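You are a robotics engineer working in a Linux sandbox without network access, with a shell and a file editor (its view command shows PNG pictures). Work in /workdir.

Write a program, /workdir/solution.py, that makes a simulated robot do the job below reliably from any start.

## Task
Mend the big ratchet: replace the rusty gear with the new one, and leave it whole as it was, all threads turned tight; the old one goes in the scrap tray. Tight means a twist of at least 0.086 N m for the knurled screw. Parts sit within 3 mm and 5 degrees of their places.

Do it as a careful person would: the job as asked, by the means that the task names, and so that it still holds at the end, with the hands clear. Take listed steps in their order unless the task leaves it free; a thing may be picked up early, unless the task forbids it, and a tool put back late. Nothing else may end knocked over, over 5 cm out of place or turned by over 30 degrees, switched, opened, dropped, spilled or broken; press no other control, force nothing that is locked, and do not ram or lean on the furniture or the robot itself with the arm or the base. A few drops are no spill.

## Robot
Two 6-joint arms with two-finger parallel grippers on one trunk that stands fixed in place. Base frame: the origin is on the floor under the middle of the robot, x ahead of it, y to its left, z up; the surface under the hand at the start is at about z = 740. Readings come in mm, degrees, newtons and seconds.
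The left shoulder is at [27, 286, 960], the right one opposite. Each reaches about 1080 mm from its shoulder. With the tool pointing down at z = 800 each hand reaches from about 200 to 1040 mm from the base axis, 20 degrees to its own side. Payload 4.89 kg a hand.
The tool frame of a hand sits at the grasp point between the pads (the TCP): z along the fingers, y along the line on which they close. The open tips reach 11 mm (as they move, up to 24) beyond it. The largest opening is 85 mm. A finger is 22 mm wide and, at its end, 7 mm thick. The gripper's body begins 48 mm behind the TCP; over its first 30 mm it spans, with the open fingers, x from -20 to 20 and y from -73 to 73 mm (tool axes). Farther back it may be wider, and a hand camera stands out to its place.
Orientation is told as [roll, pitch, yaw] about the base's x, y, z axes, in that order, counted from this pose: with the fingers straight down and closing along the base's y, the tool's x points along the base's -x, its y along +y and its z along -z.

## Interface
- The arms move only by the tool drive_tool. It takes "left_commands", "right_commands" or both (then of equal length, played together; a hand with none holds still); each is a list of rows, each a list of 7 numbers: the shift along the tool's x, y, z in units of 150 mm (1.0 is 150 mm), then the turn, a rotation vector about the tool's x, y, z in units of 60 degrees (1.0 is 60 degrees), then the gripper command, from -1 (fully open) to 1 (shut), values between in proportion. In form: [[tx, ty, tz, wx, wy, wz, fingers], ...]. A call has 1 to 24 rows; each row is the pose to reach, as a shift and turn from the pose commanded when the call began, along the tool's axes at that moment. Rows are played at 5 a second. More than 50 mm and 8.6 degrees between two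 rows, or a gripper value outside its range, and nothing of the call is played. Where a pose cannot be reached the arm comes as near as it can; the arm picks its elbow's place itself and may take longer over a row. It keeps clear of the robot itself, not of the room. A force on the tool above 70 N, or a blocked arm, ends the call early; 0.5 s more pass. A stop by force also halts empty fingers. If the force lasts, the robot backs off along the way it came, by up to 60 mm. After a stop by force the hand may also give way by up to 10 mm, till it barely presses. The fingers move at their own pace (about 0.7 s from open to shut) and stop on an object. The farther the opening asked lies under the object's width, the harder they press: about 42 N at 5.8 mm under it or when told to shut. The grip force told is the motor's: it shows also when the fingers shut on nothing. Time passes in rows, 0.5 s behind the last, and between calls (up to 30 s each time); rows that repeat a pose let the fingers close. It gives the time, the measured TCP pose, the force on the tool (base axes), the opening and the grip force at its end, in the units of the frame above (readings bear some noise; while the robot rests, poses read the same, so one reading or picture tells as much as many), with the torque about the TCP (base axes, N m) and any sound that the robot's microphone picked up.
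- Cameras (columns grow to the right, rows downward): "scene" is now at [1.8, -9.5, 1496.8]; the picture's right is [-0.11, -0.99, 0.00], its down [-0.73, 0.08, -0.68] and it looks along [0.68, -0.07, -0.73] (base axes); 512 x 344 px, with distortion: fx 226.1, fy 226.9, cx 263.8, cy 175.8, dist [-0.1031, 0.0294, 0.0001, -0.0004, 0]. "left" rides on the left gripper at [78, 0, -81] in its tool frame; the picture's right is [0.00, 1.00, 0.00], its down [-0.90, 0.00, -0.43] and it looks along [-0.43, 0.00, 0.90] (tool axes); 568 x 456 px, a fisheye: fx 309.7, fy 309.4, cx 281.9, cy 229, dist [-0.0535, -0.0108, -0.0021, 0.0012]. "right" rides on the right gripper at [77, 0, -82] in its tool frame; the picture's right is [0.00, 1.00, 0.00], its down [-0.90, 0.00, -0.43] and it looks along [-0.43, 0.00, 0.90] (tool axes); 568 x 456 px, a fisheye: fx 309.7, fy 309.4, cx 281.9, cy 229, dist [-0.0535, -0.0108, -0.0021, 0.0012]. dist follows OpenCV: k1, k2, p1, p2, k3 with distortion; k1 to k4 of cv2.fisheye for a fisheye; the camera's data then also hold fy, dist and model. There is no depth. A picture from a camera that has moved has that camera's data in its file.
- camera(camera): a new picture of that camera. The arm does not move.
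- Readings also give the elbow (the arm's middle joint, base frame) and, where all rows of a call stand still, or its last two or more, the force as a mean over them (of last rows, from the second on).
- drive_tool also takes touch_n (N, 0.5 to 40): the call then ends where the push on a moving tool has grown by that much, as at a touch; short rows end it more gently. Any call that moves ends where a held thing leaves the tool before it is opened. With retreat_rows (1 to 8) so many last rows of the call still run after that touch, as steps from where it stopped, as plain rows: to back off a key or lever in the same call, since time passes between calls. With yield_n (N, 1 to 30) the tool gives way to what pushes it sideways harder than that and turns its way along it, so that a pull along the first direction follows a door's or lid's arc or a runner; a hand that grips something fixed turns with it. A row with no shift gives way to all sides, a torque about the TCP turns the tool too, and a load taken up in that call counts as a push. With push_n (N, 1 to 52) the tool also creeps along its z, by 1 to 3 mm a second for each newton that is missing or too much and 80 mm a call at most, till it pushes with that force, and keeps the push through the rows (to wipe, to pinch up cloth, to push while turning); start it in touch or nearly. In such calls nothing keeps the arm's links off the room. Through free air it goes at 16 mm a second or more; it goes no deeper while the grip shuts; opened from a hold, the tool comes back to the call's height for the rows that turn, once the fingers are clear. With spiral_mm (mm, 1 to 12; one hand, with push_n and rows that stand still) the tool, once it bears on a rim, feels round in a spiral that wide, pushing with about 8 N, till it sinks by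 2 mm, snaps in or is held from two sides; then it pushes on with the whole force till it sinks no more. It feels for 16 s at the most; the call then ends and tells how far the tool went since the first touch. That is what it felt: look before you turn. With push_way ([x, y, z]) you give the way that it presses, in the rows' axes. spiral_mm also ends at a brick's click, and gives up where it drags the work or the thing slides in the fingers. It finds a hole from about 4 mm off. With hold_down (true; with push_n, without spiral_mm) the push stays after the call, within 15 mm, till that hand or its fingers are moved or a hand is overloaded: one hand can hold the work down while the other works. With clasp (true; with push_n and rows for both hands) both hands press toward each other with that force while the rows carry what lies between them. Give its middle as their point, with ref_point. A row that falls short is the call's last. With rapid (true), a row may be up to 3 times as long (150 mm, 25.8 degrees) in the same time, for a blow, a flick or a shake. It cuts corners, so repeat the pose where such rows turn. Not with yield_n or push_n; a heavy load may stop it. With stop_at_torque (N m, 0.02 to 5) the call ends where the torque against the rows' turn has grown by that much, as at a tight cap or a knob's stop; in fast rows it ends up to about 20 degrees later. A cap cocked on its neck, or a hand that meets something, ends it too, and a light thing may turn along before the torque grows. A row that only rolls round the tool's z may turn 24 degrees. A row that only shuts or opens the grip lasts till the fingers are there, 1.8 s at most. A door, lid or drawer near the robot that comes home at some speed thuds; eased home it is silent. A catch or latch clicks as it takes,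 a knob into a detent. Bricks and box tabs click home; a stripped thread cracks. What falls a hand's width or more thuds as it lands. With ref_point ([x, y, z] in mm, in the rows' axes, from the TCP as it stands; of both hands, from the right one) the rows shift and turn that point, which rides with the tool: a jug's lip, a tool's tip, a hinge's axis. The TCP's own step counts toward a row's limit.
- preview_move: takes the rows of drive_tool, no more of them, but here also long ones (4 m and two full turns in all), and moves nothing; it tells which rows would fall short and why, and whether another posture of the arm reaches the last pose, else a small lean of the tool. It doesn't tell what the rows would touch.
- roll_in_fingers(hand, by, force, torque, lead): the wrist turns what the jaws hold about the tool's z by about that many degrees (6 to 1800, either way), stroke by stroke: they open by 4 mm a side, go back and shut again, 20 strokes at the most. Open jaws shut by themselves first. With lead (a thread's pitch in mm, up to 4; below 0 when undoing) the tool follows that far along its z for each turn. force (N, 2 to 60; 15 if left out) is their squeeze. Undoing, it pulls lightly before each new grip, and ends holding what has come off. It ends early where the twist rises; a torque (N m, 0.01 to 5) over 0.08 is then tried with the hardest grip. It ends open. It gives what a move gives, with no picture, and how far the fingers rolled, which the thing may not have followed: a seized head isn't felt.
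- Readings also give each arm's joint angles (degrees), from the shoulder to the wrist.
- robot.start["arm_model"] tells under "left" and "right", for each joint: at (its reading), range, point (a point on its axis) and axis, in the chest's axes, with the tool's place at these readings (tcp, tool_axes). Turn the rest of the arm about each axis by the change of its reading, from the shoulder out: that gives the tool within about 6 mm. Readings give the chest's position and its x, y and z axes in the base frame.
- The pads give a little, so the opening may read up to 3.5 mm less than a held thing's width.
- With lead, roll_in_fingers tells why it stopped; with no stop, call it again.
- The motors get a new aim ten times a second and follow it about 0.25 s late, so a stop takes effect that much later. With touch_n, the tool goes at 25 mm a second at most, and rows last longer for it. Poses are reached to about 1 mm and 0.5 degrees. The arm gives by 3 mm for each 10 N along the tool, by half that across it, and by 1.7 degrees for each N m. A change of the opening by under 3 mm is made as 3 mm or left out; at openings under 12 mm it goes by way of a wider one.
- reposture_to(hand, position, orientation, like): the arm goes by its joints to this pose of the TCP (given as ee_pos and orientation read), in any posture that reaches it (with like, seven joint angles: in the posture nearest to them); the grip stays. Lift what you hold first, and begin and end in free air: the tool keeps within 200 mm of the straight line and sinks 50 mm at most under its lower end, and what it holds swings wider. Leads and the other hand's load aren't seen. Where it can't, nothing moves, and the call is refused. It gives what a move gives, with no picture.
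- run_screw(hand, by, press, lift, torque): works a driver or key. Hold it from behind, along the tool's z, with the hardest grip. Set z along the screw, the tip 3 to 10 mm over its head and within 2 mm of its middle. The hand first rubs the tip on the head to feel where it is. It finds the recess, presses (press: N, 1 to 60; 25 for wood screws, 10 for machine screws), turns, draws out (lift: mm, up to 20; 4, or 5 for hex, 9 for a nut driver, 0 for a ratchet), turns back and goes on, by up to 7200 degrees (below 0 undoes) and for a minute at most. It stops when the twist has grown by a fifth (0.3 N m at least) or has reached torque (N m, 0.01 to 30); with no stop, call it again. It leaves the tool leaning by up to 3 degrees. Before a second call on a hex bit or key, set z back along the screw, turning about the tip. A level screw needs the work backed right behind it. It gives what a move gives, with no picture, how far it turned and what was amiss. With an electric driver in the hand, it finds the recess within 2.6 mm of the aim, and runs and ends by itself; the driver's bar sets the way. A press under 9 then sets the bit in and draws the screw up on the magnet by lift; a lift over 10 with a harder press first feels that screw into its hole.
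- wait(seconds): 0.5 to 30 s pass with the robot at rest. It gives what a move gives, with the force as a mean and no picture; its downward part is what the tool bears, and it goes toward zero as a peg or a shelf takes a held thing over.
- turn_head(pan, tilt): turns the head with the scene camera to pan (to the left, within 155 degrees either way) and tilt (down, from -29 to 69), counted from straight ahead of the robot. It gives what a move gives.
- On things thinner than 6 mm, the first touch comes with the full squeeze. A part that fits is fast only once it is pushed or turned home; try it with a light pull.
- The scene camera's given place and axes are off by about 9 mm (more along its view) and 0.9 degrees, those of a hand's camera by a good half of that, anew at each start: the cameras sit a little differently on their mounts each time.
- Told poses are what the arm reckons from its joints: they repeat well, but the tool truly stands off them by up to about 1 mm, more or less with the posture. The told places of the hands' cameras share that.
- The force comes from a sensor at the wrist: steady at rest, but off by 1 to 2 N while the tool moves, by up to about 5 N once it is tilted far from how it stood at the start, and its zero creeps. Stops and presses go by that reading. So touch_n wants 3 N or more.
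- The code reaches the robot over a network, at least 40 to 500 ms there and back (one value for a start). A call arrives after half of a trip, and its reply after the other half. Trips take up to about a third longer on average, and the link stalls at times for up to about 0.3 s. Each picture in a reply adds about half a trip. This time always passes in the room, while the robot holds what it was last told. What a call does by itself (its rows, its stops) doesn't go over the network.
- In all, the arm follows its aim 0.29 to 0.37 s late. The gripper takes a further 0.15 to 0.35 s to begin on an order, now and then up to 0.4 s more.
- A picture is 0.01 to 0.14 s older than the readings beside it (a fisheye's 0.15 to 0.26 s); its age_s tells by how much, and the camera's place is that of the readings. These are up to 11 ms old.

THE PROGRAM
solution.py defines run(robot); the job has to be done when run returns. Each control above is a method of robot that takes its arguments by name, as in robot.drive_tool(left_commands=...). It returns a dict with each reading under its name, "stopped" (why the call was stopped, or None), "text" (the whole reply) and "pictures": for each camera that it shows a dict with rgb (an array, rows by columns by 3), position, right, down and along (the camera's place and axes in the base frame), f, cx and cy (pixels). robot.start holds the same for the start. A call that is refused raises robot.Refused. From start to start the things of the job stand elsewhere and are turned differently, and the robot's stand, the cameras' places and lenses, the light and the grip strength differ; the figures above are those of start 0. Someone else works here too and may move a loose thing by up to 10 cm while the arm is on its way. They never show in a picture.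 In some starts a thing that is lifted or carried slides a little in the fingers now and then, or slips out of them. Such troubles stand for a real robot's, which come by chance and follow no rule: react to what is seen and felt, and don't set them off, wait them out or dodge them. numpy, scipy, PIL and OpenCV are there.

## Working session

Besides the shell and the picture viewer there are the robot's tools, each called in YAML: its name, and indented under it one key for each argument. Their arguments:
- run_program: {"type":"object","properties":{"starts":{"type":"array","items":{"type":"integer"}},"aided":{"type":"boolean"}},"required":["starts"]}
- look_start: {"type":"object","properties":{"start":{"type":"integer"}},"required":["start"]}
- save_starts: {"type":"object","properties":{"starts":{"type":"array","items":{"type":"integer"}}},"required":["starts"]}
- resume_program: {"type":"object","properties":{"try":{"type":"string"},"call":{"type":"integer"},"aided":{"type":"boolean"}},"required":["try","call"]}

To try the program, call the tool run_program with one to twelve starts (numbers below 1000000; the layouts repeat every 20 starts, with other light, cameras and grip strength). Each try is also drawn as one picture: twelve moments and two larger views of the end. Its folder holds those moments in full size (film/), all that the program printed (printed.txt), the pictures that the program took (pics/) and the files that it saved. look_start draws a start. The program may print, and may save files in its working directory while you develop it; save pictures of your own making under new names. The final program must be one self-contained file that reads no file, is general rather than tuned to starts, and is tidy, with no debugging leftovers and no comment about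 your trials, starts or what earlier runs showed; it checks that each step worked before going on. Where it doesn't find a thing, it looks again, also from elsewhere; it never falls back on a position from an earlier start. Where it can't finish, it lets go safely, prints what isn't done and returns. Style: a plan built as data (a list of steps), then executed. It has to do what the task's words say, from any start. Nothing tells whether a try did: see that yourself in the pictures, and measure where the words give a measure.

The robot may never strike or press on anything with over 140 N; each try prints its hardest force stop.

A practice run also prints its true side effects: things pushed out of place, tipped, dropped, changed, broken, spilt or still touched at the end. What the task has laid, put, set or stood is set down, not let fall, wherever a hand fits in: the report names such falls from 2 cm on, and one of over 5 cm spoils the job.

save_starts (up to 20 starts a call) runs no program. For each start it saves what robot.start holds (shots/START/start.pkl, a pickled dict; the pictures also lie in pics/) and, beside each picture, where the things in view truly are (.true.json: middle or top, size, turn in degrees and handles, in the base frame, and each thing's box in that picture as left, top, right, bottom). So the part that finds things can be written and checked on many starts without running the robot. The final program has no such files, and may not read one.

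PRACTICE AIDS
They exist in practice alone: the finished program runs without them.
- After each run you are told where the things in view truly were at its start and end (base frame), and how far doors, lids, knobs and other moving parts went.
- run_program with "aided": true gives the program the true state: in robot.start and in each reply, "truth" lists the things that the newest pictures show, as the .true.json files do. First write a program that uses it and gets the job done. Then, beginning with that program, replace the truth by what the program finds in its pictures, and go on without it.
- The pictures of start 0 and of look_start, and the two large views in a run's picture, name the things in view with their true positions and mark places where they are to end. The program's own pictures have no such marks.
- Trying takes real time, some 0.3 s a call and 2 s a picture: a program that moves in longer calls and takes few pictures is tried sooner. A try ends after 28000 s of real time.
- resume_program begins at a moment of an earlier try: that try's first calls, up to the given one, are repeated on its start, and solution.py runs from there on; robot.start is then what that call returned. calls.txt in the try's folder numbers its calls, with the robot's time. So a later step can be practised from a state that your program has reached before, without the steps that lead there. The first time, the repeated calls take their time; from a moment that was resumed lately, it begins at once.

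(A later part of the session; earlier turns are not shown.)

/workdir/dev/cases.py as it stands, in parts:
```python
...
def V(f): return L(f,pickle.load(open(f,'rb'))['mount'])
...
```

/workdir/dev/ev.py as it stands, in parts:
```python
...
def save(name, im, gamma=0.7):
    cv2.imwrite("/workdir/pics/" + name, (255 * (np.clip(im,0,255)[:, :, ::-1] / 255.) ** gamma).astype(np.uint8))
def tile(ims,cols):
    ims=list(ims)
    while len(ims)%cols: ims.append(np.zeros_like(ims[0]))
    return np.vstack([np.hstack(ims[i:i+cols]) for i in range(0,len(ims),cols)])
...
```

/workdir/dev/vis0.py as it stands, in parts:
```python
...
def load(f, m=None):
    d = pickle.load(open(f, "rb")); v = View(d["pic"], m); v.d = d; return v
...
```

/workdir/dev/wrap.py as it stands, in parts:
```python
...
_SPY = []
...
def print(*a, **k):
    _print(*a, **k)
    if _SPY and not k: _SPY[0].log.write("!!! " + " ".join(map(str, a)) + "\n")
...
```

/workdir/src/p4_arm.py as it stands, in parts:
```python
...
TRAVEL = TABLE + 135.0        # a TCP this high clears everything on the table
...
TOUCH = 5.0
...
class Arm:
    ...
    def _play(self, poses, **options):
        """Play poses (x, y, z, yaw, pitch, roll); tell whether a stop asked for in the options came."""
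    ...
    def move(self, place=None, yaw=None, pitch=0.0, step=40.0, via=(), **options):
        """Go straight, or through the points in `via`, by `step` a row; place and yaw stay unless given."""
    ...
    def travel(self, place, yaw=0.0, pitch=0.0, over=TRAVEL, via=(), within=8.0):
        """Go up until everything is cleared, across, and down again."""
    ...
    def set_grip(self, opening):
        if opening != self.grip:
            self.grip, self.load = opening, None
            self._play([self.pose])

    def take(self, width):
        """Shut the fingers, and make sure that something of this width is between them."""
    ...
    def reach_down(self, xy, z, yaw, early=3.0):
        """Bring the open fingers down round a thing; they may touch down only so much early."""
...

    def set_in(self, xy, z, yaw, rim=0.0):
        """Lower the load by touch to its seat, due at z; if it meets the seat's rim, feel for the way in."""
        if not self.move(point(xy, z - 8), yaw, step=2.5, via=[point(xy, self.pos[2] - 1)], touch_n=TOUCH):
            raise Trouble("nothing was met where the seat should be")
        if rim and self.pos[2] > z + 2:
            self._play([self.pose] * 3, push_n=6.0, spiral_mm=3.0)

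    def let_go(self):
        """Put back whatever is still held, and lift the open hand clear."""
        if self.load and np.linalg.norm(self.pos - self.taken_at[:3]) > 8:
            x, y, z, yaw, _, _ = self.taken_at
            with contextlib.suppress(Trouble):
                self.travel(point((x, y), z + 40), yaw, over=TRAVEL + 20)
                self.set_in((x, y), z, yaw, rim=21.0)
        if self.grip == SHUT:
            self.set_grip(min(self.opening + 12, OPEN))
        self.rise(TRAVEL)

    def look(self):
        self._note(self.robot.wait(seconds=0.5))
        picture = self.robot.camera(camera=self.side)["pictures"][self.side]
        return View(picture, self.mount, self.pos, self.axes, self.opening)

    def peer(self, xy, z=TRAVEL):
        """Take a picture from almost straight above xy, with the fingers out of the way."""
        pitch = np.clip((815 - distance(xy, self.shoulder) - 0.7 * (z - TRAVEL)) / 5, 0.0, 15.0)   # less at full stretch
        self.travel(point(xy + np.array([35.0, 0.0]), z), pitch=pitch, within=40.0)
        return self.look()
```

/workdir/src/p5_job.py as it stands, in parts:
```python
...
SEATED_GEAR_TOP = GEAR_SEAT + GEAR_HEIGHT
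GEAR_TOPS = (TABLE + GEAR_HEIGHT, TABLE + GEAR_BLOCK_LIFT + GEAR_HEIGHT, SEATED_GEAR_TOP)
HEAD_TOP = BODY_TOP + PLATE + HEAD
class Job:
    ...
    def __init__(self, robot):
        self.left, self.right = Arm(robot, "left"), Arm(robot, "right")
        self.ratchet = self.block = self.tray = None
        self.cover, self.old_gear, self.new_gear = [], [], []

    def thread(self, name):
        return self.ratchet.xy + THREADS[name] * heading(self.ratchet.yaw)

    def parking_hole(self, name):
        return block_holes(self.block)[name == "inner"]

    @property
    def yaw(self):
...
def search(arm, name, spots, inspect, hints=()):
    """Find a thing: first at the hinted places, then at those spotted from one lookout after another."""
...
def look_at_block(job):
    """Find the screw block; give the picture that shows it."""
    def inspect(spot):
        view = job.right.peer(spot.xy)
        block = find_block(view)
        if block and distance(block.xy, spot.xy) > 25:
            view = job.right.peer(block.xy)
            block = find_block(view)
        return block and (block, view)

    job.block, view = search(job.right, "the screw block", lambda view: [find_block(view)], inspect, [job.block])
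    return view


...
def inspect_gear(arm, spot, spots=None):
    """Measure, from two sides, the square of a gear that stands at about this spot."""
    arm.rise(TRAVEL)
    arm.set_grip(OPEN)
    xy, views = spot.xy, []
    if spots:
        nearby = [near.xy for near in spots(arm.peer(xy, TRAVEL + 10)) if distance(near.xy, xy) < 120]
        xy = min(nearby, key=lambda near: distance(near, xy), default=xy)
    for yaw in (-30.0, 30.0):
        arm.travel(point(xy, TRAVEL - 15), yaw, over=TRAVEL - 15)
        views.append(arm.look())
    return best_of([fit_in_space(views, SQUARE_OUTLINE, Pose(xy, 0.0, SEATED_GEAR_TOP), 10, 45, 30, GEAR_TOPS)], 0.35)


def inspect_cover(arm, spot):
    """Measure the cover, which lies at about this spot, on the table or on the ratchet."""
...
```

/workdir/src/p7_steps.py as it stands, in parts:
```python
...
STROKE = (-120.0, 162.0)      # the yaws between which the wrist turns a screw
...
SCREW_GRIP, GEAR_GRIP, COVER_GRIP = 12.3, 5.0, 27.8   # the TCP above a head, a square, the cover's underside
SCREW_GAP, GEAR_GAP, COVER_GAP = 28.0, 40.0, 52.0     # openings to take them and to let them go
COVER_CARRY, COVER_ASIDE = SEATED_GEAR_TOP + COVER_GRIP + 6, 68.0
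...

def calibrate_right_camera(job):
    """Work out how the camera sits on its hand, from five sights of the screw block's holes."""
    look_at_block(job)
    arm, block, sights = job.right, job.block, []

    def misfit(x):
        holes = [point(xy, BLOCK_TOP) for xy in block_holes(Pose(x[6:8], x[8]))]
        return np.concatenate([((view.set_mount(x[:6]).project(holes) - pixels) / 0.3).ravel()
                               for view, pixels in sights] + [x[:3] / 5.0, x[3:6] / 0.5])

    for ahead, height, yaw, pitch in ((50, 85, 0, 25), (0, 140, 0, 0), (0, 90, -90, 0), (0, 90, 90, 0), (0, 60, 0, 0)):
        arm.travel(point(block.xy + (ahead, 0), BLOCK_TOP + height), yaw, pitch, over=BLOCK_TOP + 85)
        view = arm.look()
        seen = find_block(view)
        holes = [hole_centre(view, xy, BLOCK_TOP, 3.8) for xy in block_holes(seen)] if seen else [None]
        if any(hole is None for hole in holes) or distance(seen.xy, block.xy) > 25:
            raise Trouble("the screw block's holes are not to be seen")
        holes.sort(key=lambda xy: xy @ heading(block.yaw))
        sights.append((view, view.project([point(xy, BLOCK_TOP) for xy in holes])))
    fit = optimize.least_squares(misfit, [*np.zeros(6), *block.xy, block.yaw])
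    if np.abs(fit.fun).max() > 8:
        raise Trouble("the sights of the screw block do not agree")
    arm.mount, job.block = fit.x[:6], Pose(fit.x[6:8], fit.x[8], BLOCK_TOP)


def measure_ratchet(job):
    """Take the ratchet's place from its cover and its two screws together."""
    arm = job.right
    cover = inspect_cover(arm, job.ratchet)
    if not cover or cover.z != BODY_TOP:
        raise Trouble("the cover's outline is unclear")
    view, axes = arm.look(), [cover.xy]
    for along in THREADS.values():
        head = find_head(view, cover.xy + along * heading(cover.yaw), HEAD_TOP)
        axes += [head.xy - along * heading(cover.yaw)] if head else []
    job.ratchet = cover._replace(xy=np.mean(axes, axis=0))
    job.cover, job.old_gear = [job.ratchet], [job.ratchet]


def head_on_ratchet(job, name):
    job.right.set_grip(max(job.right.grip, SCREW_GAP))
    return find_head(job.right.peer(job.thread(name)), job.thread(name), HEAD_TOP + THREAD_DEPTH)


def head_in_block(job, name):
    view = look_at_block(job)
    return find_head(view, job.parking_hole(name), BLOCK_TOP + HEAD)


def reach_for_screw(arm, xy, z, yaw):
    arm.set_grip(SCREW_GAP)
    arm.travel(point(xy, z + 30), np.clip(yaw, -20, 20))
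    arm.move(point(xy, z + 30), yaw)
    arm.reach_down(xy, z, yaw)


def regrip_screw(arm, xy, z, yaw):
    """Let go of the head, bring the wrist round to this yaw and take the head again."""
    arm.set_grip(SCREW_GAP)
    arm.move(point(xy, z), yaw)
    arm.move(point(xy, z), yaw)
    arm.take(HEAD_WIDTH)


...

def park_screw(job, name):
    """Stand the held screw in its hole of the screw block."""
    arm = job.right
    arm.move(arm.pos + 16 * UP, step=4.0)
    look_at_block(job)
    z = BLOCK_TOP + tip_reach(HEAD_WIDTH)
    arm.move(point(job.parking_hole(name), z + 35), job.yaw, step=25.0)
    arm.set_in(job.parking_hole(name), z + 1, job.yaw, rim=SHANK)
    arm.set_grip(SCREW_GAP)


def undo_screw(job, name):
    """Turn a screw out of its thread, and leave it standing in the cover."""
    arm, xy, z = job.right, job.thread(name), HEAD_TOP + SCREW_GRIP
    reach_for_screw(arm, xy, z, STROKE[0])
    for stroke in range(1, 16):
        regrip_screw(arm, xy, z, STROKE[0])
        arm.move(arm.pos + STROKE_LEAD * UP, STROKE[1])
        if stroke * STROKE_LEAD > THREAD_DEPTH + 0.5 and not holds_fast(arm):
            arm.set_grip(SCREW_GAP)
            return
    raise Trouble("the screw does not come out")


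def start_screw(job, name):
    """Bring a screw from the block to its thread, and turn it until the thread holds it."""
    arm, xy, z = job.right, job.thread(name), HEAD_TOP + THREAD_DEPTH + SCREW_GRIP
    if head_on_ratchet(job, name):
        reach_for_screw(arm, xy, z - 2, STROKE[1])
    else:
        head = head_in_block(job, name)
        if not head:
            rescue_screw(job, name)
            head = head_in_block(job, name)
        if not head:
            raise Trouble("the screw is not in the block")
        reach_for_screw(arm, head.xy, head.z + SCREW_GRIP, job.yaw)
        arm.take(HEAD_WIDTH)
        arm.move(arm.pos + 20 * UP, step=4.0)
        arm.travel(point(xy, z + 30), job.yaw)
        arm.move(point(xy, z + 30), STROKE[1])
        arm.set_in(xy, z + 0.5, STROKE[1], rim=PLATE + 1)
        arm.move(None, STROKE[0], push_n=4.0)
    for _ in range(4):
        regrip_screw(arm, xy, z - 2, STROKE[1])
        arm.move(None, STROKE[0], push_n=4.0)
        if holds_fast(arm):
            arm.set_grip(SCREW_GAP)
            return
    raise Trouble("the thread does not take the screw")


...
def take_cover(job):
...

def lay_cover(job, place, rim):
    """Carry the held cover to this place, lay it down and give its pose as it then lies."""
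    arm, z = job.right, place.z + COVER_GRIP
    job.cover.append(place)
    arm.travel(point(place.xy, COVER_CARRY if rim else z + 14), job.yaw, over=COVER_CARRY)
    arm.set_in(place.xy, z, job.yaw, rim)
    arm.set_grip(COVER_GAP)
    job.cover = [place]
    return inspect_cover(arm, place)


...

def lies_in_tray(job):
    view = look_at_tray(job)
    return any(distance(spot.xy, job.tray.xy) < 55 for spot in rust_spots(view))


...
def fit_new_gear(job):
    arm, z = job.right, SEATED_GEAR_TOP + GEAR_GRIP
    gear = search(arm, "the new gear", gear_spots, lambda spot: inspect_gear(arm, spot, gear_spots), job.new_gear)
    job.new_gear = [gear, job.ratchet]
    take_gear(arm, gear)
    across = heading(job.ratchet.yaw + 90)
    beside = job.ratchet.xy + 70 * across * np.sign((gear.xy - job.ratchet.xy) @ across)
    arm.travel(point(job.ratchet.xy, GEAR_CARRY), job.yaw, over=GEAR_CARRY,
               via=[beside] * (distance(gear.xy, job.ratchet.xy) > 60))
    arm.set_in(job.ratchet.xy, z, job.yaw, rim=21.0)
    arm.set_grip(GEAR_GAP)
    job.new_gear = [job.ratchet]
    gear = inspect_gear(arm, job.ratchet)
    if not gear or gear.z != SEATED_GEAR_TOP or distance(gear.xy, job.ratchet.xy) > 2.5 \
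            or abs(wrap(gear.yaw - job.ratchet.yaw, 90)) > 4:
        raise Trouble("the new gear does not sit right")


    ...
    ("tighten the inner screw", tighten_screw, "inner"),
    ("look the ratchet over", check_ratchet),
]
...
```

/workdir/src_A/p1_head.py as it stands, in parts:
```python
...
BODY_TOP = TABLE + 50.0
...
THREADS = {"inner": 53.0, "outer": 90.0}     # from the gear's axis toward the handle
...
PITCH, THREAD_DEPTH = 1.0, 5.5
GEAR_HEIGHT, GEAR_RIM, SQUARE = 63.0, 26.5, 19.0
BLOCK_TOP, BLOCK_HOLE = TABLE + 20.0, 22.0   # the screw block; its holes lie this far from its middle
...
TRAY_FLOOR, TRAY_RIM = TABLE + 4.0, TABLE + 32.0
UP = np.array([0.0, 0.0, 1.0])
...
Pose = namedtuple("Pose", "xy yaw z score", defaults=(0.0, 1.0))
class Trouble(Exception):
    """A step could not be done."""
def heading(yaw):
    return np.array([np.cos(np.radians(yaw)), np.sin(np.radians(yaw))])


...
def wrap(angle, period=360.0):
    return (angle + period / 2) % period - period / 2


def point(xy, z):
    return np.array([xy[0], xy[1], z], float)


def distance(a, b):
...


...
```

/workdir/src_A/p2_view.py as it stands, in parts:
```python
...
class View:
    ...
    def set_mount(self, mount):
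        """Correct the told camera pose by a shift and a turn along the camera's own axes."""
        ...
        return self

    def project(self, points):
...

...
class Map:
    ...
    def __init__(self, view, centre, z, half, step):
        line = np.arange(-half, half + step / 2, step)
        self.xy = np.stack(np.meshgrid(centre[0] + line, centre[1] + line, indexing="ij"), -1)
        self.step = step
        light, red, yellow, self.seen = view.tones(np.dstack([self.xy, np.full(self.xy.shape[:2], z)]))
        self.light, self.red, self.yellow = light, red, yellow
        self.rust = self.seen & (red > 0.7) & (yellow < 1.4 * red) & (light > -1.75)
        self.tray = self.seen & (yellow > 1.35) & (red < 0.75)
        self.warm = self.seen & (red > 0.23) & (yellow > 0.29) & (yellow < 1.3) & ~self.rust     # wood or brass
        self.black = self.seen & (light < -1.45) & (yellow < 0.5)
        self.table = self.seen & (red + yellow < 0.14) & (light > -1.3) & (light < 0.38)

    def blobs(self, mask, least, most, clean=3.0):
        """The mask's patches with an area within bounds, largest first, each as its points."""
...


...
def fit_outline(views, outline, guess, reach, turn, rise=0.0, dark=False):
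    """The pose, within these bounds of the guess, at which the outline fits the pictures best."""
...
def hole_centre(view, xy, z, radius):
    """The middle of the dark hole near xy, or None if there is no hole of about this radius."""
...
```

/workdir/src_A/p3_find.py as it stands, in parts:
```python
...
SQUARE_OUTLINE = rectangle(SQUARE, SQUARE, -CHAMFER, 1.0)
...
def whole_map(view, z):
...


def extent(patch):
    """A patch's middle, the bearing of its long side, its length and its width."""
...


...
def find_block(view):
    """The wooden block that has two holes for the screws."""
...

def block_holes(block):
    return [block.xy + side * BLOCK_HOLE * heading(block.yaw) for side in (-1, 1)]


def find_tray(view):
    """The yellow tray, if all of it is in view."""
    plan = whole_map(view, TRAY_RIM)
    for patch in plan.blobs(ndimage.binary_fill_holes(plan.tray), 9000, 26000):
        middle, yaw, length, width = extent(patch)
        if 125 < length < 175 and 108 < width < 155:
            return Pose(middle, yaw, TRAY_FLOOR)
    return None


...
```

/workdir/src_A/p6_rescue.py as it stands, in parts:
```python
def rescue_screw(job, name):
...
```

```bash
cd /workdir; ls dev runs; cat dev/build.sh dev/wrap.py dev/drop.py dev/x2.py dev/cases.py dev/ev.py dev/show.py dev/lg.py
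```

```text
dev:
build.sh
carry.py
cases.py
drop.py
e1.py
e10.py
e2.py
e3.py
e4.py
e5.py
e6.py
e7.py
e8.py
e9.py
ev.py
lg.py
lib0.py
m4.npy
mont.py
mounts.pkl
show.py
t1.py
t10.py
t11.py
t12.py
t13.py
t14.py
t15.py
t16.py
t2.py
t3.py
t4.py
t5.py
t6.py
t7.py
t8.py
t9.py
vis0.py
wrap.py
x1.py
x2.py

runs:
002_start1
003_start4
004_start4
005_start4
006_start4
007_start4
008_start4
009_start4
010_start4
011_start4
012_start20
012_start21
012_start22
012_start23
012_start25
012_start26
012_start27
012_start28
012_start29
012_start30
012_start31
012_start32
013_start4
014_start4
015_start4
016_start4
017_start23
017_start25
017_start30
018_start23
018_start25
018_start30
018_start31
019_start16
019_start23
019_start25
019_start30
019_start31
019_start4
020_start40
020_start41
020_start42
020_start44
020_start46
020_start47
020_start48
020_start52
020_start54
020_start55
020_start57
020_start58
021_start40
021_start41
021_start42
021_start44
021_start46
021_start47
021_start48
021_start52
021_start54
021_start55
021_start57
021_start58
#!/bin/bash
cd /workdir
cat src/p[0-9]_*.py > solution.py
if [ "$1" = dev ]; then cat dev/wrap.py >> solution.py; shift; for f in "$@"; do cat "$f" >> solution.py; done; fi
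python3 -m py_compile solution.py && wc -l solution.py


# ---- development wrapper
import pickle as _pk, sys as _sys, traceback as _tb
np.set_printoptions(precision=1, suppress=True, linewidth=220)
_real_run = run
def _where():
    f, names = _sys._getframe(2), []
    while f:
        n = f.f_code.co_name
        if n in ("run", "_real_run"): break
        if n not in ("_play", "move", "travel", "search", "look", "attempt", "places", "inspect", "<lambda>", "call", "candidates", "_where", "<genexpr>"): names.append(n)
        f = f.f_back
    return ">".join(names[::-1])
class _Spy:
    def __init__(s, robot):
        s.robot, s.start, s.Refused, s.n, s.known = robot, robot.start, robot.Refused, 0, {}
        s.last = robot.start; s.log = open("log.txt", "w"); s.truth(robot.start)
    def truth(s, r):
        t = r.get("truth")
        if not t: return ""
        t = t["things"] if isinstance(t, dict) else t
        s.things = t; out = ""; k = 0
        for x in t:
            if "centre" not in x or x["name"] in ("scrap", "leaflet"): continue
            n = x["name"]
            if n == "knurled screw": k += 1; n = "screw%d" % k
            v = (*x["centre"], x["yaw"], x["tilt"])
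            if s.known.get(n) != v: out += " [%s %g %g %g y%g t%g]" % (n.replace("ratchet ", ""), *v)
            s.known[n] = v
        return out
    def __getattr__(s, name):
        def call(**kw):
            s.n += 1
            r = getattr(s.robot, name)(**kw)
            side = kw.get("camera") or kw.get("hand") or ("left" if "left_commands" in kw else "right")
            if side == "scene": side = "right"
            o = {k: v for k, v in kw.items() if "commands" not in k and k != "camera"}
            rows = kw.get(side + "_commands")
            if "time" in r: s.last = r
            g = lambda k: s.last.get(side + "_" + k)
            snd = [l for l in r["text"].split("\n") if "sound" in l or "short" in l]
            if name != "wait": s.log.write("%d %.1f %s %s %s%s p%s o%s F%s T%s op%s/%s %s%s%s\n" % (s.n, s.last["time"], _where(), side[0], len(rows) if rows else name, o or "", g("ee_pos"), g("orientation"), g("contact_force"), g("ft_torque") and g("ft_torque")[2], g("opening"), g("finger_force"), (r.get("stopped") or "")[16:90], snd or "", s.truth(r)))
            s.log.flush()
            if name == "camera":
                _pk.dump(dict(pic=r["pictures"][kw["camera"]], pos=g("ee_pos"), ori=g("orientation"), opening=g("opening"), known=dict(s.known), truth=r.get("truth"), mount=_JOB[0].right.mount if side == "right" else _JOB[0].left.mount, where=_where()), open("v%03d.pkl" % s.n, "wb"))
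            return r
        return call
_JOB = []
_job_init = Job.__init__
def _init(s, robot): _job_init(s, robot); _JOB[:] = [s]
Job.__init__ = _init
_fit = fit_outline
def fit_outline(view, outline, *a, **k):
    p = _fit(view, outline, *a, **k)
    _SPY[0].log.write("      fit %s n%d: %.2f %.2f yaw %.2f z %.1f score %.2f\n" % (_sys._getframe(1).f_code.co_name, len(outline), *p.xy, p.yaw, p.z, p.score))
    return p
_SPY = []
_print = print
def print(*a, **k):
    _print(*a, **k)
    if _SPY and not k: _SPY[0].log.write("!!! " + " ".join(map(str, a)) + "\n")
def run(robot):
    spy = _Spy(robot); _SPY[:] = [spy]
    try: _real_run(spy)
    except Exception: _tb.print_exc(file=_sys.stdout)
    print("calls", spy.n)

# ---- development: deliberate drops
import os as _os
_RNG = np.random.default_rng(int.from_bytes(_os.urandom(4), "little"))
_ARM = {"left": None}      # distance still to be carried before the drop
_play0 = Arm._play
def _play(self, poses, **options):
    todo = _ARM.get("todo")
    if todo is None or not self.load or (_ARM.get("width") and _ARM["width"] != self.load):
        return _play0(self, poses, **options)
    last = self.pos
    for k, pose in enumerate(poses):
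        todo -= np.linalg.norm(pose[:3] - last); last = pose[:3]
        if todo <= 0:
            rows = []
            for j, pose in enumerate(poses[:k + 2]):
                turn = Rotation.from_matrix(self.axes.T @ attitude(*pose[3:])).as_rotvec(degrees=True)
                rows.append([*map(float, self.axes.T @ (pose[:3] - self.pos) / 150), *map(float, turn / 60), 1.0 if j < k else 1 - 2 * (self.load + 6) / OPEN])
            rows += [rows[-1]] * 2
            self._note(self.robot.drive_tool(**{f"{self.side}_commands": rows[:24]}))
            print("DROP of width", self.load, "at", self.pos)
            _ARM["todo"] = None; self.load = None
            self._note(self.robot.wait(seconds=2.0))
            raise Slipped("it slipped out of the fingers")
    _ARM["todo"] = todo
    return _play0(self, poses, **options)
Arm._play = _play
def _known(): return _SPY[0].known
def _state():
    return " ".join("[%s %g %g %g y%g t%g]" % (n, *v) for n, v in _known().items() if "block" not in n and "tray" not in n)

def _survey(job, arm, names):
    arm.rise(TRAVEL); arm.set_grip(OPEN)
    arm.travel(point(job.ratchet.xy + (-100, 0), SURVEY), pitch=8.0, within=80); arm.look()
    print("AFTER", " ".join("[%s %+.0f %+.0f %g y%g t%g]" % (n, *(np.array(_known()[n][:2]) - job.ratchet.xy), *_known()[n][2:]) for n in names))
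    for n in names:
        x, y, z, _, _ = _known()[n]
        if z < 700: continue
        xy = np.array([x, y]) + _RNG.normal(0, 4, 2)
        with contextlib.suppress(Trouble):
            arm.peer(xy, TRAVEL + 10)
            for yaw in (-30, 30):
                arm.travel(point(xy, TRAVEL - 15), yaw, over=TRAVEL - 15); arm.look()
    arm.travel(arm.rest)
def _real_run(robot):
    job = Job(robot)
    for step in PLAN[:6]: attempt(job, *step)
    print("G", job.ratchet.xy)
    _ARM["todo"] = d = _RNG.uniform(15, 125) if _RNG.uniform() < 0.75 else None; print("cover after", d)
    try: take_off_cover(job)
    except Trouble as t: print(t)
    _survey(job, job.right, ["ratchet cover", "screw1", "screw2"])
    k = _known()["ratchet cover"]
    if distance(k, job.ratchet.xy) > 70 or abs(k[0] - job.ratchet.xy[0]) > 45:
        calibrate_left_camera(job)
        _ARM["todo"] = d = _RNG.uniform(25, 200); print("rusty after", d)
        try: scrap_old_gear(job)
        except Trouble as t: print(t)
        _survey(job, job.left, ["rusty gear"])
    _ARM["todo"] = d = _RNG.uniform(20, 200); print("new after", d)
    try: fit_new_gear(job)
    except Trouble as t: print(t)
    _survey(job, job.right, ["new gear"])
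from ev import *
import re
def cases(prefix='021'):
    """list of (run, name, truth, [views]) from survey pictures"""
    out=[]
    for d in sorted(glob.glob('/workdir/runs/%s_*'%prefix)):
        fs=sorted(glob.glob(d+'/v*.pkl')); cur=[]
        for f in fs:
            x=pickle.load(open(f,'rb'))
            if x['where'].startswith('_survey'): cur.append((f,x))
        i=0; wide=None
        while i<len(cur):
            f,x=cur[i]
            if x['pos'][2]>960 and 'peer' not in x['where']: wide=f; i+=1; continue
            if 'peer' in x['where'] and i+2<len(cur) and 'peer' not in cur[i+1][1]['where'] and cur[i+2][1]['pos'][2]<900:
                p=cur[i+1][1]['pos']; kn=cur[i+2][1]['known']
                n=min((k for k in kn if 'block' not in k and 'tray' not in k),key=lambda k:distance(kn[k],p))
                out.append((d.split('/')[-1],n,kn[n],[wide]+[c[0] for c in cur[i:i+3]],kn)); i+=3
            else: i+=1
    return out
def V(f): return L(f,pickle.load(open(f,'rb'))['mount'])
def crop(v,p,r=70,s=2):
    c=v.project(np.array(p[:3],float)); im=cv2.getRectSubPix(v.rgb,(2*r,2*r),tuple(map(float,c)))
    return cv2.resize(im[::-1,::-1],None,fx=s,fy=s,interpolation=cv2.INTER_CUBIC).copy()
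if __name__=='__main__':
    cs=cases(); ims=[]
    for run,n,t,fs,kn in cs:
        if sys.argv[1] in n and t[4]>3:
            for f in fs[1:3]:
                im=crop(V(f),t,int(sys.argv[2]),140/int(sys.argv[2])); cv2.putText(im,'%s z%g y%g t%g'%(run[-2:],*t[2:]),(3,14),0,0.5,(255,255,0)); ims.append(im)
    save('m.png',tile(ims,6))
import pickle,glob,sys,time
import numpy as np
np.set_printoptions(precision=2,suppress=True,linewidth=220)
import os
for f in sorted(glob.glob('/workdir/src/p[123]_*.py')): exec(open(f).read())
def L(f,m=None):
    d=pickle.load(open(f,'rb')); o=d['ori']
    v=View(d['pic'],np.zeros(6) if m is None else m,np.array(d['pos']),attitude(o[2],o[1],o[0]),d['opening']); v.d=d; return v
def save(name, im, gamma=0.7):
    cv2.imwrite("/workdir/pics/" + name, (255 * (np.clip(im,0,255)[:, :, ::-1] / 255.) ** gamma).astype(np.uint8))
def tile(ims,cols):
    ims=list(ims)
    while len(ims)%cols: ims.append(np.zeros_like(ims[0]))
    return np.vstack([np.hstack(ims[i:i+cols]) for i in range(0,len(ims),cols)])
M=pickle.load(open('/workdir/dev/mounts.pkl','rb'))
from ev import *
# show.py run n n n ...
d=glob.glob('../runs/%s*'%sys.argv[1])[0]; ims=[]
for n in sys.argv[2:]:
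    f=d+'/v%03d.pkl'%int(n); v=L(f,pickle.load(open(f,'rb'))['mount']); im=v.rgb.copy(); im[~v.clear,0]=np.maximum(im[~v.clear,0],60); ims.append(im[::-1,::-1])
save('m.png',tile(ims,min(3,len(ims))))
import sys,re,glob
d=glob.glob('/workdir/runs/%s*'%sys.argv[1])[0]; a,b=int(sys.argv[2]),int(sys.argv[3]); n=0
pat=sys.argv[4] if len(sys.argv)>4 else None
for l in open(d+'/log.txt'):
    m=re.match(r'(\d+) ',l)
    if m: n=int(m.group(1))
    if a<=n<=b and (not pat or re.search(pat,l)):
        l=l.rstrip().replace(', ',',').replace("'",'').replace('the force on the tool changed by as much as was asked; the comm','TOUCH').replace('ght hand): ','').replace('t hand): ','')
        l=re.sub(r'TOUCH[a-z ]*','TOUCH ',l); l=re.sub(r'^(\d+ \S+ )\w+>',r'\1',l); l=re.sub(r'o\[[^,]*,[^,]*,([^\]]*)\]',r'y\1',l)
        print(l[:230])
```

```bash
cd /workdir; for r in 020_start54 021_start54; do echo $r; grep -n "new gear" runs/$r/log.txt | cut -c1-260 | head -12; done; python3 dev/lg.py 021_start54 0 999 "fit_new|gear" | tail -40
```

```text
020_start54
172:!!! AFTER [new gear 761 5 771 y55 t0] [ratchet cover 557 113 747 y-90 t0] [screw1 557 97 752 y4 t0] [screw2 557 60 752 y18 t0] [rusty gear 680 110 795 y-90 t0]
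021_start54
235:239 443.4 fit_new_gear>take_gear r 9 p[762.2, 5.9, 837.7] o[-0.7, -0.1, -34.8] F[0.5, 0.1, 0.1] T0.0 op40.3/0.2  [new gear 756 62 771 y51 t0]
246:!!! AFTER [new gear +76 -48 771 y51 t0]
136 285.5 take_cover>take>set_grip r 1 p[680.9,110.7,818.0] y-0.2 F[0.6,0.3,-0.1] T0.03 op38.5/40.9  [cover 680 74 797 y-90 t0] [rusty gear 680 110 795 y-90 t0]
188 362.6 lies_in_tray>look_at_tray l 5 p[590.6,60.1,1000.7] y0.0 F[-0.1,0.7,-0.5] T0.01 op85.1/0.0
190 363.9 lies_in_tray>look_at_tray l camera p[590.9,59.9,1000.5] y0.0 F[-0.5,0.7,0.0] T0.03 op85.1/0.0
191 366.8 lies_in_tray>look_at_tray>peer l 6 p[685.5,294.2,940.2] y-0.1 F[-0.1,0.4,-0.3] T0.01 op85.1/0.0
193 368.3 lies_in_tray>look_at_tray>peer l camera p[685.3,293.7,940.3] y-0.1 F[-1.3,0.7,-0.2] T0.02 op85.1/0.0
194 371.0 inspect_gear>peer l 5 p[715.8,110.4,885.2] y-0.1 F[-0.8,1.0,0.4] T0.04 op85.1/0.0
196 372.4 inspect_gear>peer l camera p[715.8,110.4,885.4] y-0.1 F[-1.1,1.6,0.5] T0.06 op85.1/0.1
197 375.0 inspect_gear l 5 p[678.8,108.0,860.5] y-29.9 F[-0.4,-0.1,-0.2] T0.02 op85.1/0.1
199 376.4 inspect_gear l camera p[678.7,107.9,860.1] y-29.8 F[-0.8,-0.4,-0.4] T0.02 op85.1/0.1
200 378.8 inspect_gear l 4 p[679.6,106.4,860.1] y30.0 F[-0.2,0.7,-0.1] T0.02 op85.1/0.1
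202 380.2 inspect_gear l camera p[679.6,106.3,860.1] y29.9 F[-0.3,0.4,-0.1] T0.01 op85.1/0.1
203 383.6 take_gear>set_grip l 1 p[679.6,106.4,860.1] y29.9 F[-0.1,0.4,-0.2] T0.01 op40.3/0.1
204 385.4 take_gear l 4 p[679.9,109.8,861.2] y0.5 F[-1.0,-0.1,-0.5] T0.01 op40.3/0.0
205 386.7 take_gear>reach_down l 1 p[680.1,109.9,856.0] y0.6 F[-0.7,0.3,0.1] T0.01 op40.3/0.0
206 388.9 take_gear>reach_down l 6{touch_n: 8.0} p[680.0,109.9,830.7] y0.6 F[-0.6,0.3,0.3] T0.03 op40.3/0.1
207 390.8 take_gear>take>set_grip l 1 p[680.1,109.8,830.8] y0.6 F[0.1,-0.5,0.5] T0.02 op18.9/40.2  [rusty gear 680 111 795 y-90 t0]
208 392.5 take_gear l 3 p[679.8,109.8,841.3] y0.6 F[-1.1,0.0,-3.9] T0.01 op18.9/40.6  [rusty gear 680 111 805 y-90 t0]
209 395.4 scrap_old_gear l 9 p[661.6,249.3,867.6] y0.3 F[-0.4,0.1,-0.5] T0.02 op25.2/0.1  [rusty gear 650 171 760 y99 t104]
!!! AFTER [rusty gear -30 +61 760 y99 t104]
226 423.8 fit_new_gear r 9 p[589.1,-60.5,1000.0] y-0.4 F[0.9,0.1,-0.9] T0.01 op85.1/0.1
228 425.2 fit_new_gear r camera p[589.1,-60.6,1000.1] y-0.4 F[0.6,0.0,-0.6] T0.02 op85.1/0.1
229 428.1 inspect_gear>peer r 6 p[785.2,4.9,884.3] y0.1 F[0.8,0.1,-0.6] T0.02 op85.1/0.1
231 429.5 inspect_gear>peer r camera p[785.1,4.5,885.1] y0.1 F[0.3,-0.2,-0.5] T0.02 op85.1/0.1
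232 431.9 inspect_gear r 4 p[762.3,6.6,859.8] y-29.9 F[0.2,-0.6,-0.5] T0.0 op85.1/0.0
234 433.3 inspect_gear r camera p[762.3,6.8,859.9] y-29.8 F[0.5,-0.2,-0.6] T0.0 op85.1/0.1
235 435.5 inspect_gear r 3 p[761.6,5.6,860.3] y30.4 F[0.6,0.0,-0.4] T0.01 op85.1/0.0
237 436.9 inspect_gear r camera p[761.7,5.6,860.4] y30.3 F[1.0,-0.1,-0.4] T0.01 op85.1/0.0
238 440.5 take_gear>set_grip r 1 p[761.7,5.6,860.4] y30.3 F[0.9,0.0,-0.6] T0.0 op40.3/0.1
239 443.4 take_gear r 9 p[762.2,5.9,837.7] y-34.8 F[0.5,0.1,0.1] T0.0 op40.3/0.2  [new gear 756 62 771 y51 t0]
240 444.6 take_gear>reach_down r 1 p[761.0,4.6,832.8] y-34.7 F[0.7,0.2,-0.1] T0.02 op40.3/0.1
241 446.8 take_gear>reach_down r 6{touch_n: 8.0} p[762.0,5.8,808.0] y-34.7 F[1.0,0.3,0.3] T0.03 op40.3/0.1
242 448.1 take_gear>reach_down r 1 p[761.2,4.6,808.3] y-34.7 F[0.8,-0.1,0.0] T0.01 op40.3/0.0
243 449.9 take_gear>take>set_grip r 1 p[761.3,4.6,808.4] y-34.7 F[0.7,0.0,-0.1] T0.01 op0.0/27.7
244 451.6 take_gear>take r 3 p[761.3,4.6,808.3] y-34.7 F[0.8,0.0,0.3] T0.01 op0.0/28.3
!!! AFTER [new gear +76 -48 771 y51 t0]
```

```bash
cd /workdir/dev; cat > e11.py <<'E'
from cases import *
ims=[]
for n in (182,188,194):
    v=V('/workdir/runs/019_start25/v%d.pkl'%n)
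    plan=whole_map(v,TRAY_RIM)
    m=ndimage.binary_fill_holes(plan.tray)
    print(n,v.tcp,[ (len(p)*4,extent(p)) for p in plan.blobs(m,2000,90000)], v.d['known'].get('scrap tray'))
    ims.append(v.rgb[::-1,::-1]); ims.append(cv2.resize(np.dstack([m*255,plan.tray*255,plan.seen*100]).astype(np.uint8)[::-1,::-1],(568,456),interpolation=0))
save('m.png',tile(ims[::2]+ims[1::2],3))
E
python3 e11.py
```

```text
182 [720.7 224.5 940.3] [(12172, (array([696.64, 236.31]), 85.91438293457031, 130.23960876464844, 106.01560974121094))] (691.0, 234.0, 756.0, -94.0, 0)
188 [728.4 221.6 939.4] [(12440, (array([696.29, 233.76]), 87.31622314453125, 133.85302734375, 107.94396209716797))] (691.0, 234.0, 756.0, -94.0, 0)
194 [728.8 237.4 940.1] [(12804, (array([695.37, 234.37]), 86.42366790771484, 134.36282348632812, 108.5382308959961))] (691.0, 234.0, 756.0, -94.0, 0)
```

View /workdir/pics/m.png

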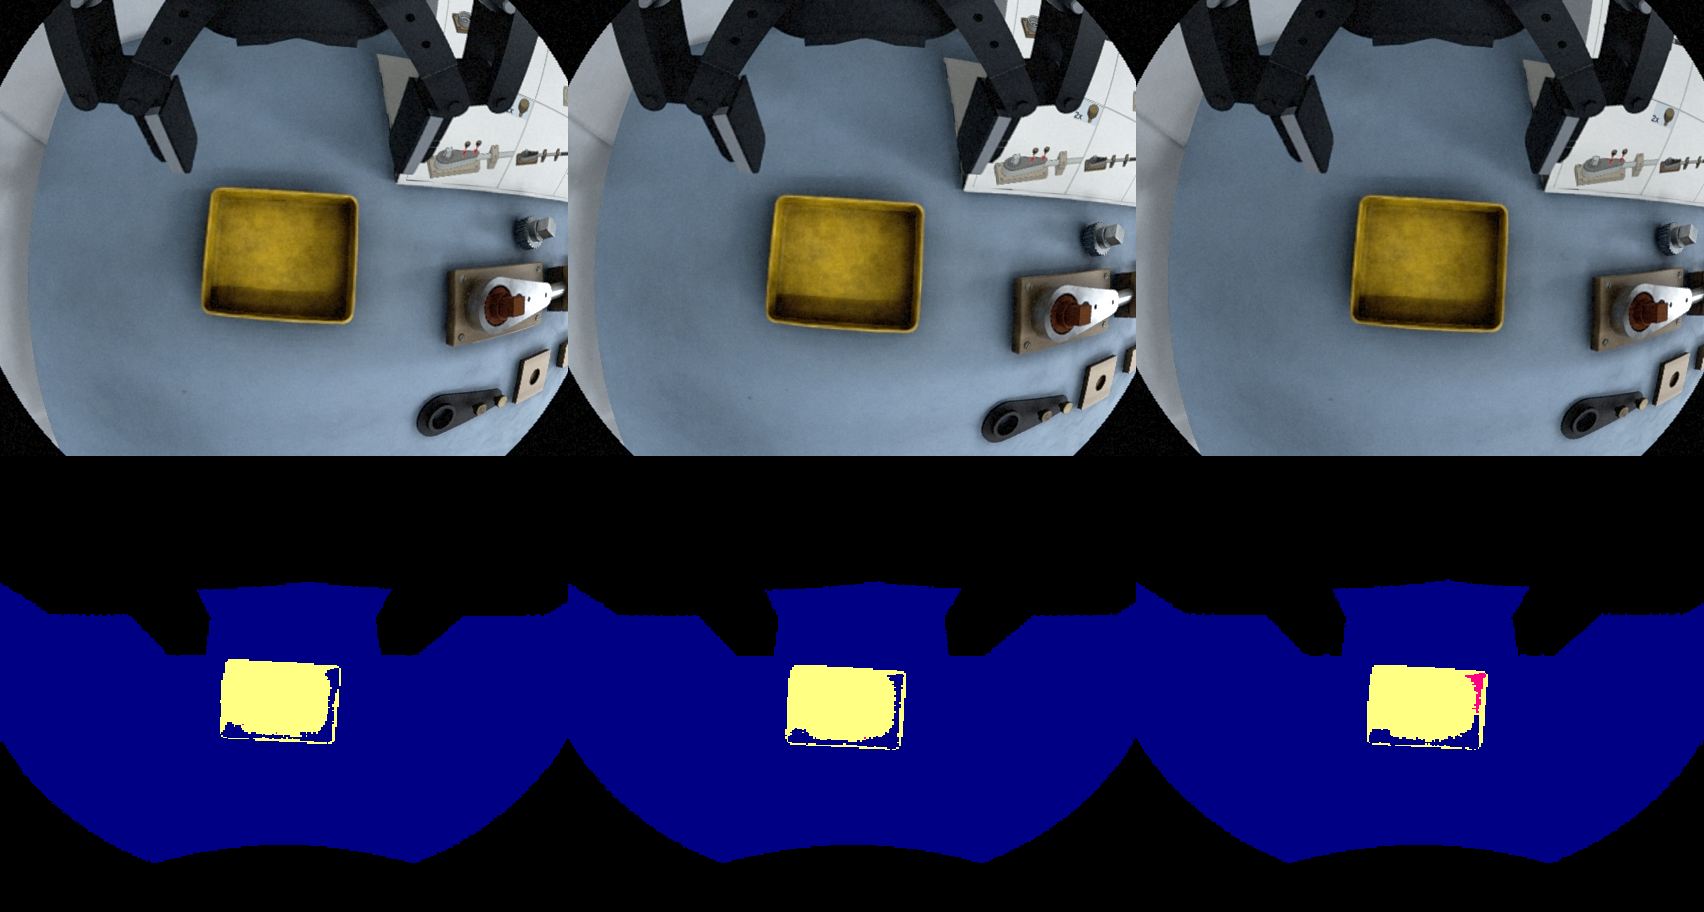

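```bash
cd /workdir/dev; cat > e11.py <<'E'
from cases import *
fs=[f for f in sorted(glob.glob('/workdir/runs/0[12][0-9]_*/v*.pkl')) if int(f.split('/')[-2][:3])>=17]
res={0:[],1:[],2:[]}
for f in fs:
    d=pickle.load(open(f,'rb'))
    if 'look_at_tray' not in d['where'] or 'peer' not in d['where'] or 'scrap tray' not in d['known']: continue
    v=V(f); t=d['known']['scrap tray']
    plan=whole_map(v,TRAY_RIM)
    for k,m in enumerate((plan.tray, ndimage.binary_closing(plan.tray,iterations=2), ndimage.binary_closing(plan.seen&(plan.yellow>1.0)&(plan.red<0.75),iterations=2))):
        b=plan.blobs(ndimage.binary_fill_holes(m),5000,90000)
        if b:
            e=extent(b[0]); res[k].append([*(e[0]-t[:2]),e[2],e[3],len(b[0])*4])
        else: print('none',f,k)
for k in res:
    r=np.array(res[k]); print(k,len(r),'\n',r.min(0),r.mean(0),r.max(0))
E
python3 e11.py
```

```text
0 35 
 [   -1.96    -2.31   127.32   106.02 10076.  ] [    1.64     0.54   135.08   113.3  13803.66] [    5.64     5.05   138.72   117.98 15964.  ]
1 35 
 [   -2.31    -2.57   133.45   112.53 11392.  ] [    0.44    -0.09   136.17   115.53 14543.89] [    2.39     2.89   138.72   120.12 15964.  ]
2 35 
 [   -1.96    -2.31   135.35   114.51 12988.  ] [    0.48    -0.15   137.97   117.7  15885.83] [    2.47     2.51   141.2    121.2  16684.  ]
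```

```bash
cd /workdir; python3 - <<'E'
import re
def sub(f,a,b):
    s=open(f).read(); assert s.count(a)==1,(f,a,s.count(a)); open(f,'w').write(s.replace(a,b))
sub('src/p2_view.py','(yellow > 1.35) & (red < 0.75)','(yellow > 1.0) & (red < 0.75)')
sub('src/p3_find.py','plan.blobs(ndimage.binary_fill_holes(plan.tray), 9000, 26000)','plan.blobs(ndimage.binary_fill_holes(ndimage.binary_closing(plan.tray, iterations=2)), 9000, 26000)')
sub('src/p4_arm.py','''    def set_in(self, xy, z, yaw, rim=0.0):
        """Lower the load by touch to its seat, due at z; if it meets the seat's rim, feel for the way in."""
        if not self.move(point(xy, z - 8), yaw, step=2.5, via=[point(xy, self.pos[2] - 1)], touch_n=TOUCH):
            raise Trouble("nothing was met where the seat should be")
        if rim and self.pos[2] > z + 2:
            self._play([self.pose] * 3, push_n=6.0, spiral_mm=3.0)
''','''    def set_in(self, xy, z, yaw, feel=False):
        """Lower the load by touch to its seat, due at z; if it meets the seat's rim, feel for the way in."""
        if not self.move(point(xy, z - 10), yaw, step=2.5, via=[point(xy, self.pos[2] - 1)], touch_n=TOUCH):
            raise Trouble("nothing was met where the seat should be")
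        if feel and self.pos[2] > z + 2:
            self._play([self.pose] * 3, push_n=6.0, spiral_mm=3.0)
        if self.pos[2] > z + 9:
            raise Trouble("something is in the way of the seat")
''')
sub('src/p4_arm.py','self.set_in((x, y), z, yaw, rim=21.0)','self.set_in((x, y), z, yaw, feel=True)')
f='src/p7_steps.py'
s=open(f).read()
a=s.index('def calibrate_right_camera'); b=s.index('def measure_ratchet')
s=s[:a]+'''def calibrate_right_camera(job):
    """Work out how the camera sits on its hand, from five sights of the screw block's holes."""
    arm, block, sights = job.right, look_at_block(job), []
    for ahead, height, yaw, pitch in ((50, 85, 0, 25), (0, 140, 0, 0), (0, 90, -90, 0), (0, 90, 90, 0), (0, 60, 0, 0)):
        arm.travel(point(block.xy + (ahead, 0), BLOCK_TOP + height), yaw, pitch, over=BLOCK_TOP + 85)
        view = arm.look()
        seen = find_block(view)
        holes = [hole_centre(view, hole[:2], BLOCK_TOP, 3.8) for hole in block_holes(*seen.xy, seen.yaw)] if seen else [None]
        if any(hole is None for hole in holes) or distance(seen.xy, block.xy) > 25:
            raise Trouble("the screw block's holes are not to be seen")
        holes.sort(key=lambda xy: xy @ heading(block.yaw))
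        sights.append((view, view.project([point(xy, BLOCK_TOP) for xy in holes])))
    arm.mount = fit_mount(sights, block_holes, (*block.xy, block.yaw))


'''+s[b:]
a=s.index('def head_in_block'); b=s.index('def reach_for_screw'); s=s[:a]+s[b:]
a=s.index('def park_screw'); b=s.index('def undo_screw'); s=s[:a]+s[b:]
a=s.index('def start_screw'); b=s.index('    for _ in range(4):\n        regrip_screw(arm, xy, z - 2')
s=s[:a]+'''def start_screw(job, name):
    """Turn the screw that stands in the cover until its thread holds it."""
    arm, xy, z = job.right, job.thread(name), HEAD_TOP + THREAD_DEPTH + SCREW_GRIP
    if not head_on_ratchet(job, name):
        rescue_screw(job, name)
    reach_for_screw(arm, xy, z - 2, STROKE[1])
'''+s[b:]
a=s.index('def lay_cover'); b=s.index('def lies_in_tray')
s=s[:a]+'''def lay_cover(job, place, feel):
    """Carry the held cover to this place, lay it down and give its pose as it then lies."""
    arm, z = job.right, place.z + COVER_GRIP
    job.cover.append(place)
    arm.travel(point(place.xy, COVER_CARRY if feel else z + 14), job.yaw, over=COVER_CARRY)
    arm.set_in(place.xy, z, job.yaw, feel)
    arm.set_grip(COVER_GAP)
    job.cover = [place]
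    return inspect_cover(arm, place)


def take_off_cover(job):
    """Lift the cover, with the screws standing in it, and lay it across the body's end and the handle's post."""
    place = job.ratchet._replace(xy=job.ratchet.xy + COVER_ASIDE * heading(job.ratchet.yaw))
    take_cover(job)
    cover = lay_cover(job, place, feel=False)
    if not cover or distance(cover.xy, job.ratchet.xy) < 58:
        raise Trouble("the cover is not clear of the gear")


def put_on_cover(job):
    take_cover(job)
    cover = lay_cover(job, job.ratchet, feel=True)
    if not cover or cover.z != BODY_TOP or distance(cover.xy, job.ratchet.xy) > 2.0 \\
            or distance(cover.xy + THREADS["outer"] * heading(cover.yaw), job.thread("outer")) > 2.0:
        raise Trouble("the cover does not sit right")


def grip_square(arm, gear):
    """Take a standing gear by its square, after a last look that it is still there."""
    yaw = wrap(gear.yaw, 90)
    arm.set_grip(GEAR_GAP)
    arm.travel(point(gear.xy, gear.z + GEAR_GRIP + 30), yaw)
    if fit_outline([arm.look()], SQUARE_OUTLINE, gear, 2.4, 3.0).score < 0.25:
        raise Trouble("the gear is no longer where it was seen")
    arm.reach_down(gear.xy, gear.z + GEAR_GRIP, yaw)
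    arm.take(SQUARE)


def take_gear(arm, gear):
    grip_square(arm, gear)
    arm.move(arm.pos + 10 * UP, step=5.0)


def calibrate_left_camera(job):
    """Work out how the camera sits on its hand, from sights of the rusty gear's square, whose place is known."""
    job.right.travel(job.right.rest)
    arm, top, sights = job.left, point(job.ratchet.xy, SEATED_GEAR_TOP), []
    for shift in ((45, 0, 90), (0, 0, 130), (0, 50, 50), (0, -40, 50), (0, 0, 35)):
        arm.travel(top + shift, over=TRAVEL - 15, within=40.0)
        view = arm.look()
        square = fit_outline([view], SQUARE_OUTLINE, job.ratchet._replace(z=SEATED_GEAR_TOP), 6 if sights else 13, 8)
        if square.score < 0.25:
            raise Trouble("the rusty gear's square is unclear")
        sights.append((view, view.project(point(square.xy, square.z))))
        arm.mount = fit_mount(sights, lambda: top)


'''+s[b:]
s=s.replace('arm.set_in(job.ratchet.xy, z, job.yaw, rim=21.0)','arm.set_in(job.ratchet.xy, z, job.yaw, feel=True)')
s=s.replace('''    if not gear or gear.z != SEATED_GEAR_TOP or distance(gear.xy, job.ratchet.xy) > 2.5 \\
            or abs(wrap(gear.yaw - job.ratchet.yaw, 90)) > 4:
        raise Trouble("the new gear does not sit right")
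''','''    if not gear or gear.z != SEATED_GEAR_TOP or distance(gear.xy, job.ratchet.xy) > 2.5:
        raise Trouble("the new gear does not sit right")


def square_up_gear(job):
    """Turn the new gear, if need be, until its square stands as the old one's did."""
    arm = job.right
    for _ in range(3):
        gear = inspect_gear(arm, job.ratchet)
        if not gear:
            break
        if abs(wrap(gear.yaw - job.ratchet.yaw, 90)) < 2.0:
            return
        grip_square(arm, gear._replace(xy=job.ratchet.xy))
        arm.move(None, job.yaw)
        arm.set_grip(GEAR_GAP)
    raise Trouble("the new gear's square is not true to the ratchet")
''')
s=s.replace('''    ("look the ratchet over"''','''    ("square up the new gear", square_up_gear),
    ("look the ratchet over"''')
open(f,'w').write(s)
sub('src/p3_find.py','''def block_holes(block):
    return [block.xy + side * BLOCK_HOLE * heading(block.yaw) for side in (-1, 1)]
''','''def block_holes(x, y, yaw):
    return [point((x, y) + side * BLOCK_HOLE * heading(yaw), BLOCK_TOP) for side in (-1, 1)]
''')
sub('src/p5_job.py','''    def parking_hole(self, name):
        return block_holes(self.block)[name == "inner"]

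''','')
sub('src/p5_job.py','''    """Find the screw block; give the picture that shows it."""
    def inspect(spot):
        view = job.right.peer(spot.xy)
        block = find_block(view)
        if block and distance(block.xy, spot.xy) > 25:
            view = job.right.peer(block.xy)
            block = find_block(view)
        return block and (block, view)

    job.block, view = search(job.right, "the screw block", lambda view: [find_block(view)], inspect, [job.block])
    return view
''','''    return search(job.right, "the screw block", lambda view: [find_block(view)],
                  lambda spot: find_block(job.right.peer(spot.xy)))
''')
sub('src/p5_job.py','self.ratchet = self.block = self.tray = None','self.ratchet = self.tray = None')
sub('src/p5_job.py','Pose(xy, 0.0, SEATED_GEAR_TOP), 10, 45, 30, GEAR_TOPS)','Pose(xy, 0.0, SEATED_GEAR_TOP - 12), 10, 45, 18, GEAR_TOPS)')
open('src/p2_view.py','a').write('''

def fit_mount(sights, marks, unknowns=()):
    """The camera's mount that best explains the sights: pictures, and the pixels at which they show marks(*unknowns)."""
    def misfit(x):
        return np.concatenate([((view.set_mount(x[:6]).project(marks(*x[6:])) - pixels) / 0.3).ravel()
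                               for view, pixels in sights] + [x[:3] / 5.0, x[3:6] / 0.5])

    fit = optimize.least_squares(misfit, [*np.zeros(6), *unknowns])
    if np.abs(fit.fun).max() > 8:
        raise Trouble("the camera's sights do not agree")
    return fit.x[:6]
''')
E
cat >> dev/wrap.py <<'E'
_fm = fit_mount
def fit_mount(sights, marks, unknowns=()):
    m = _fm(sights, marks, unknowns)
    r = "" if len(unknowns) else np.array([v.set_mount(m).project(marks()) - p for v, p in sights]).ravel()
    _SPY[0].log.write("      mount %s res %s\n" % (m, r))
    return m
E
dev/build.sh dev
```

```text
973 solution.py
```

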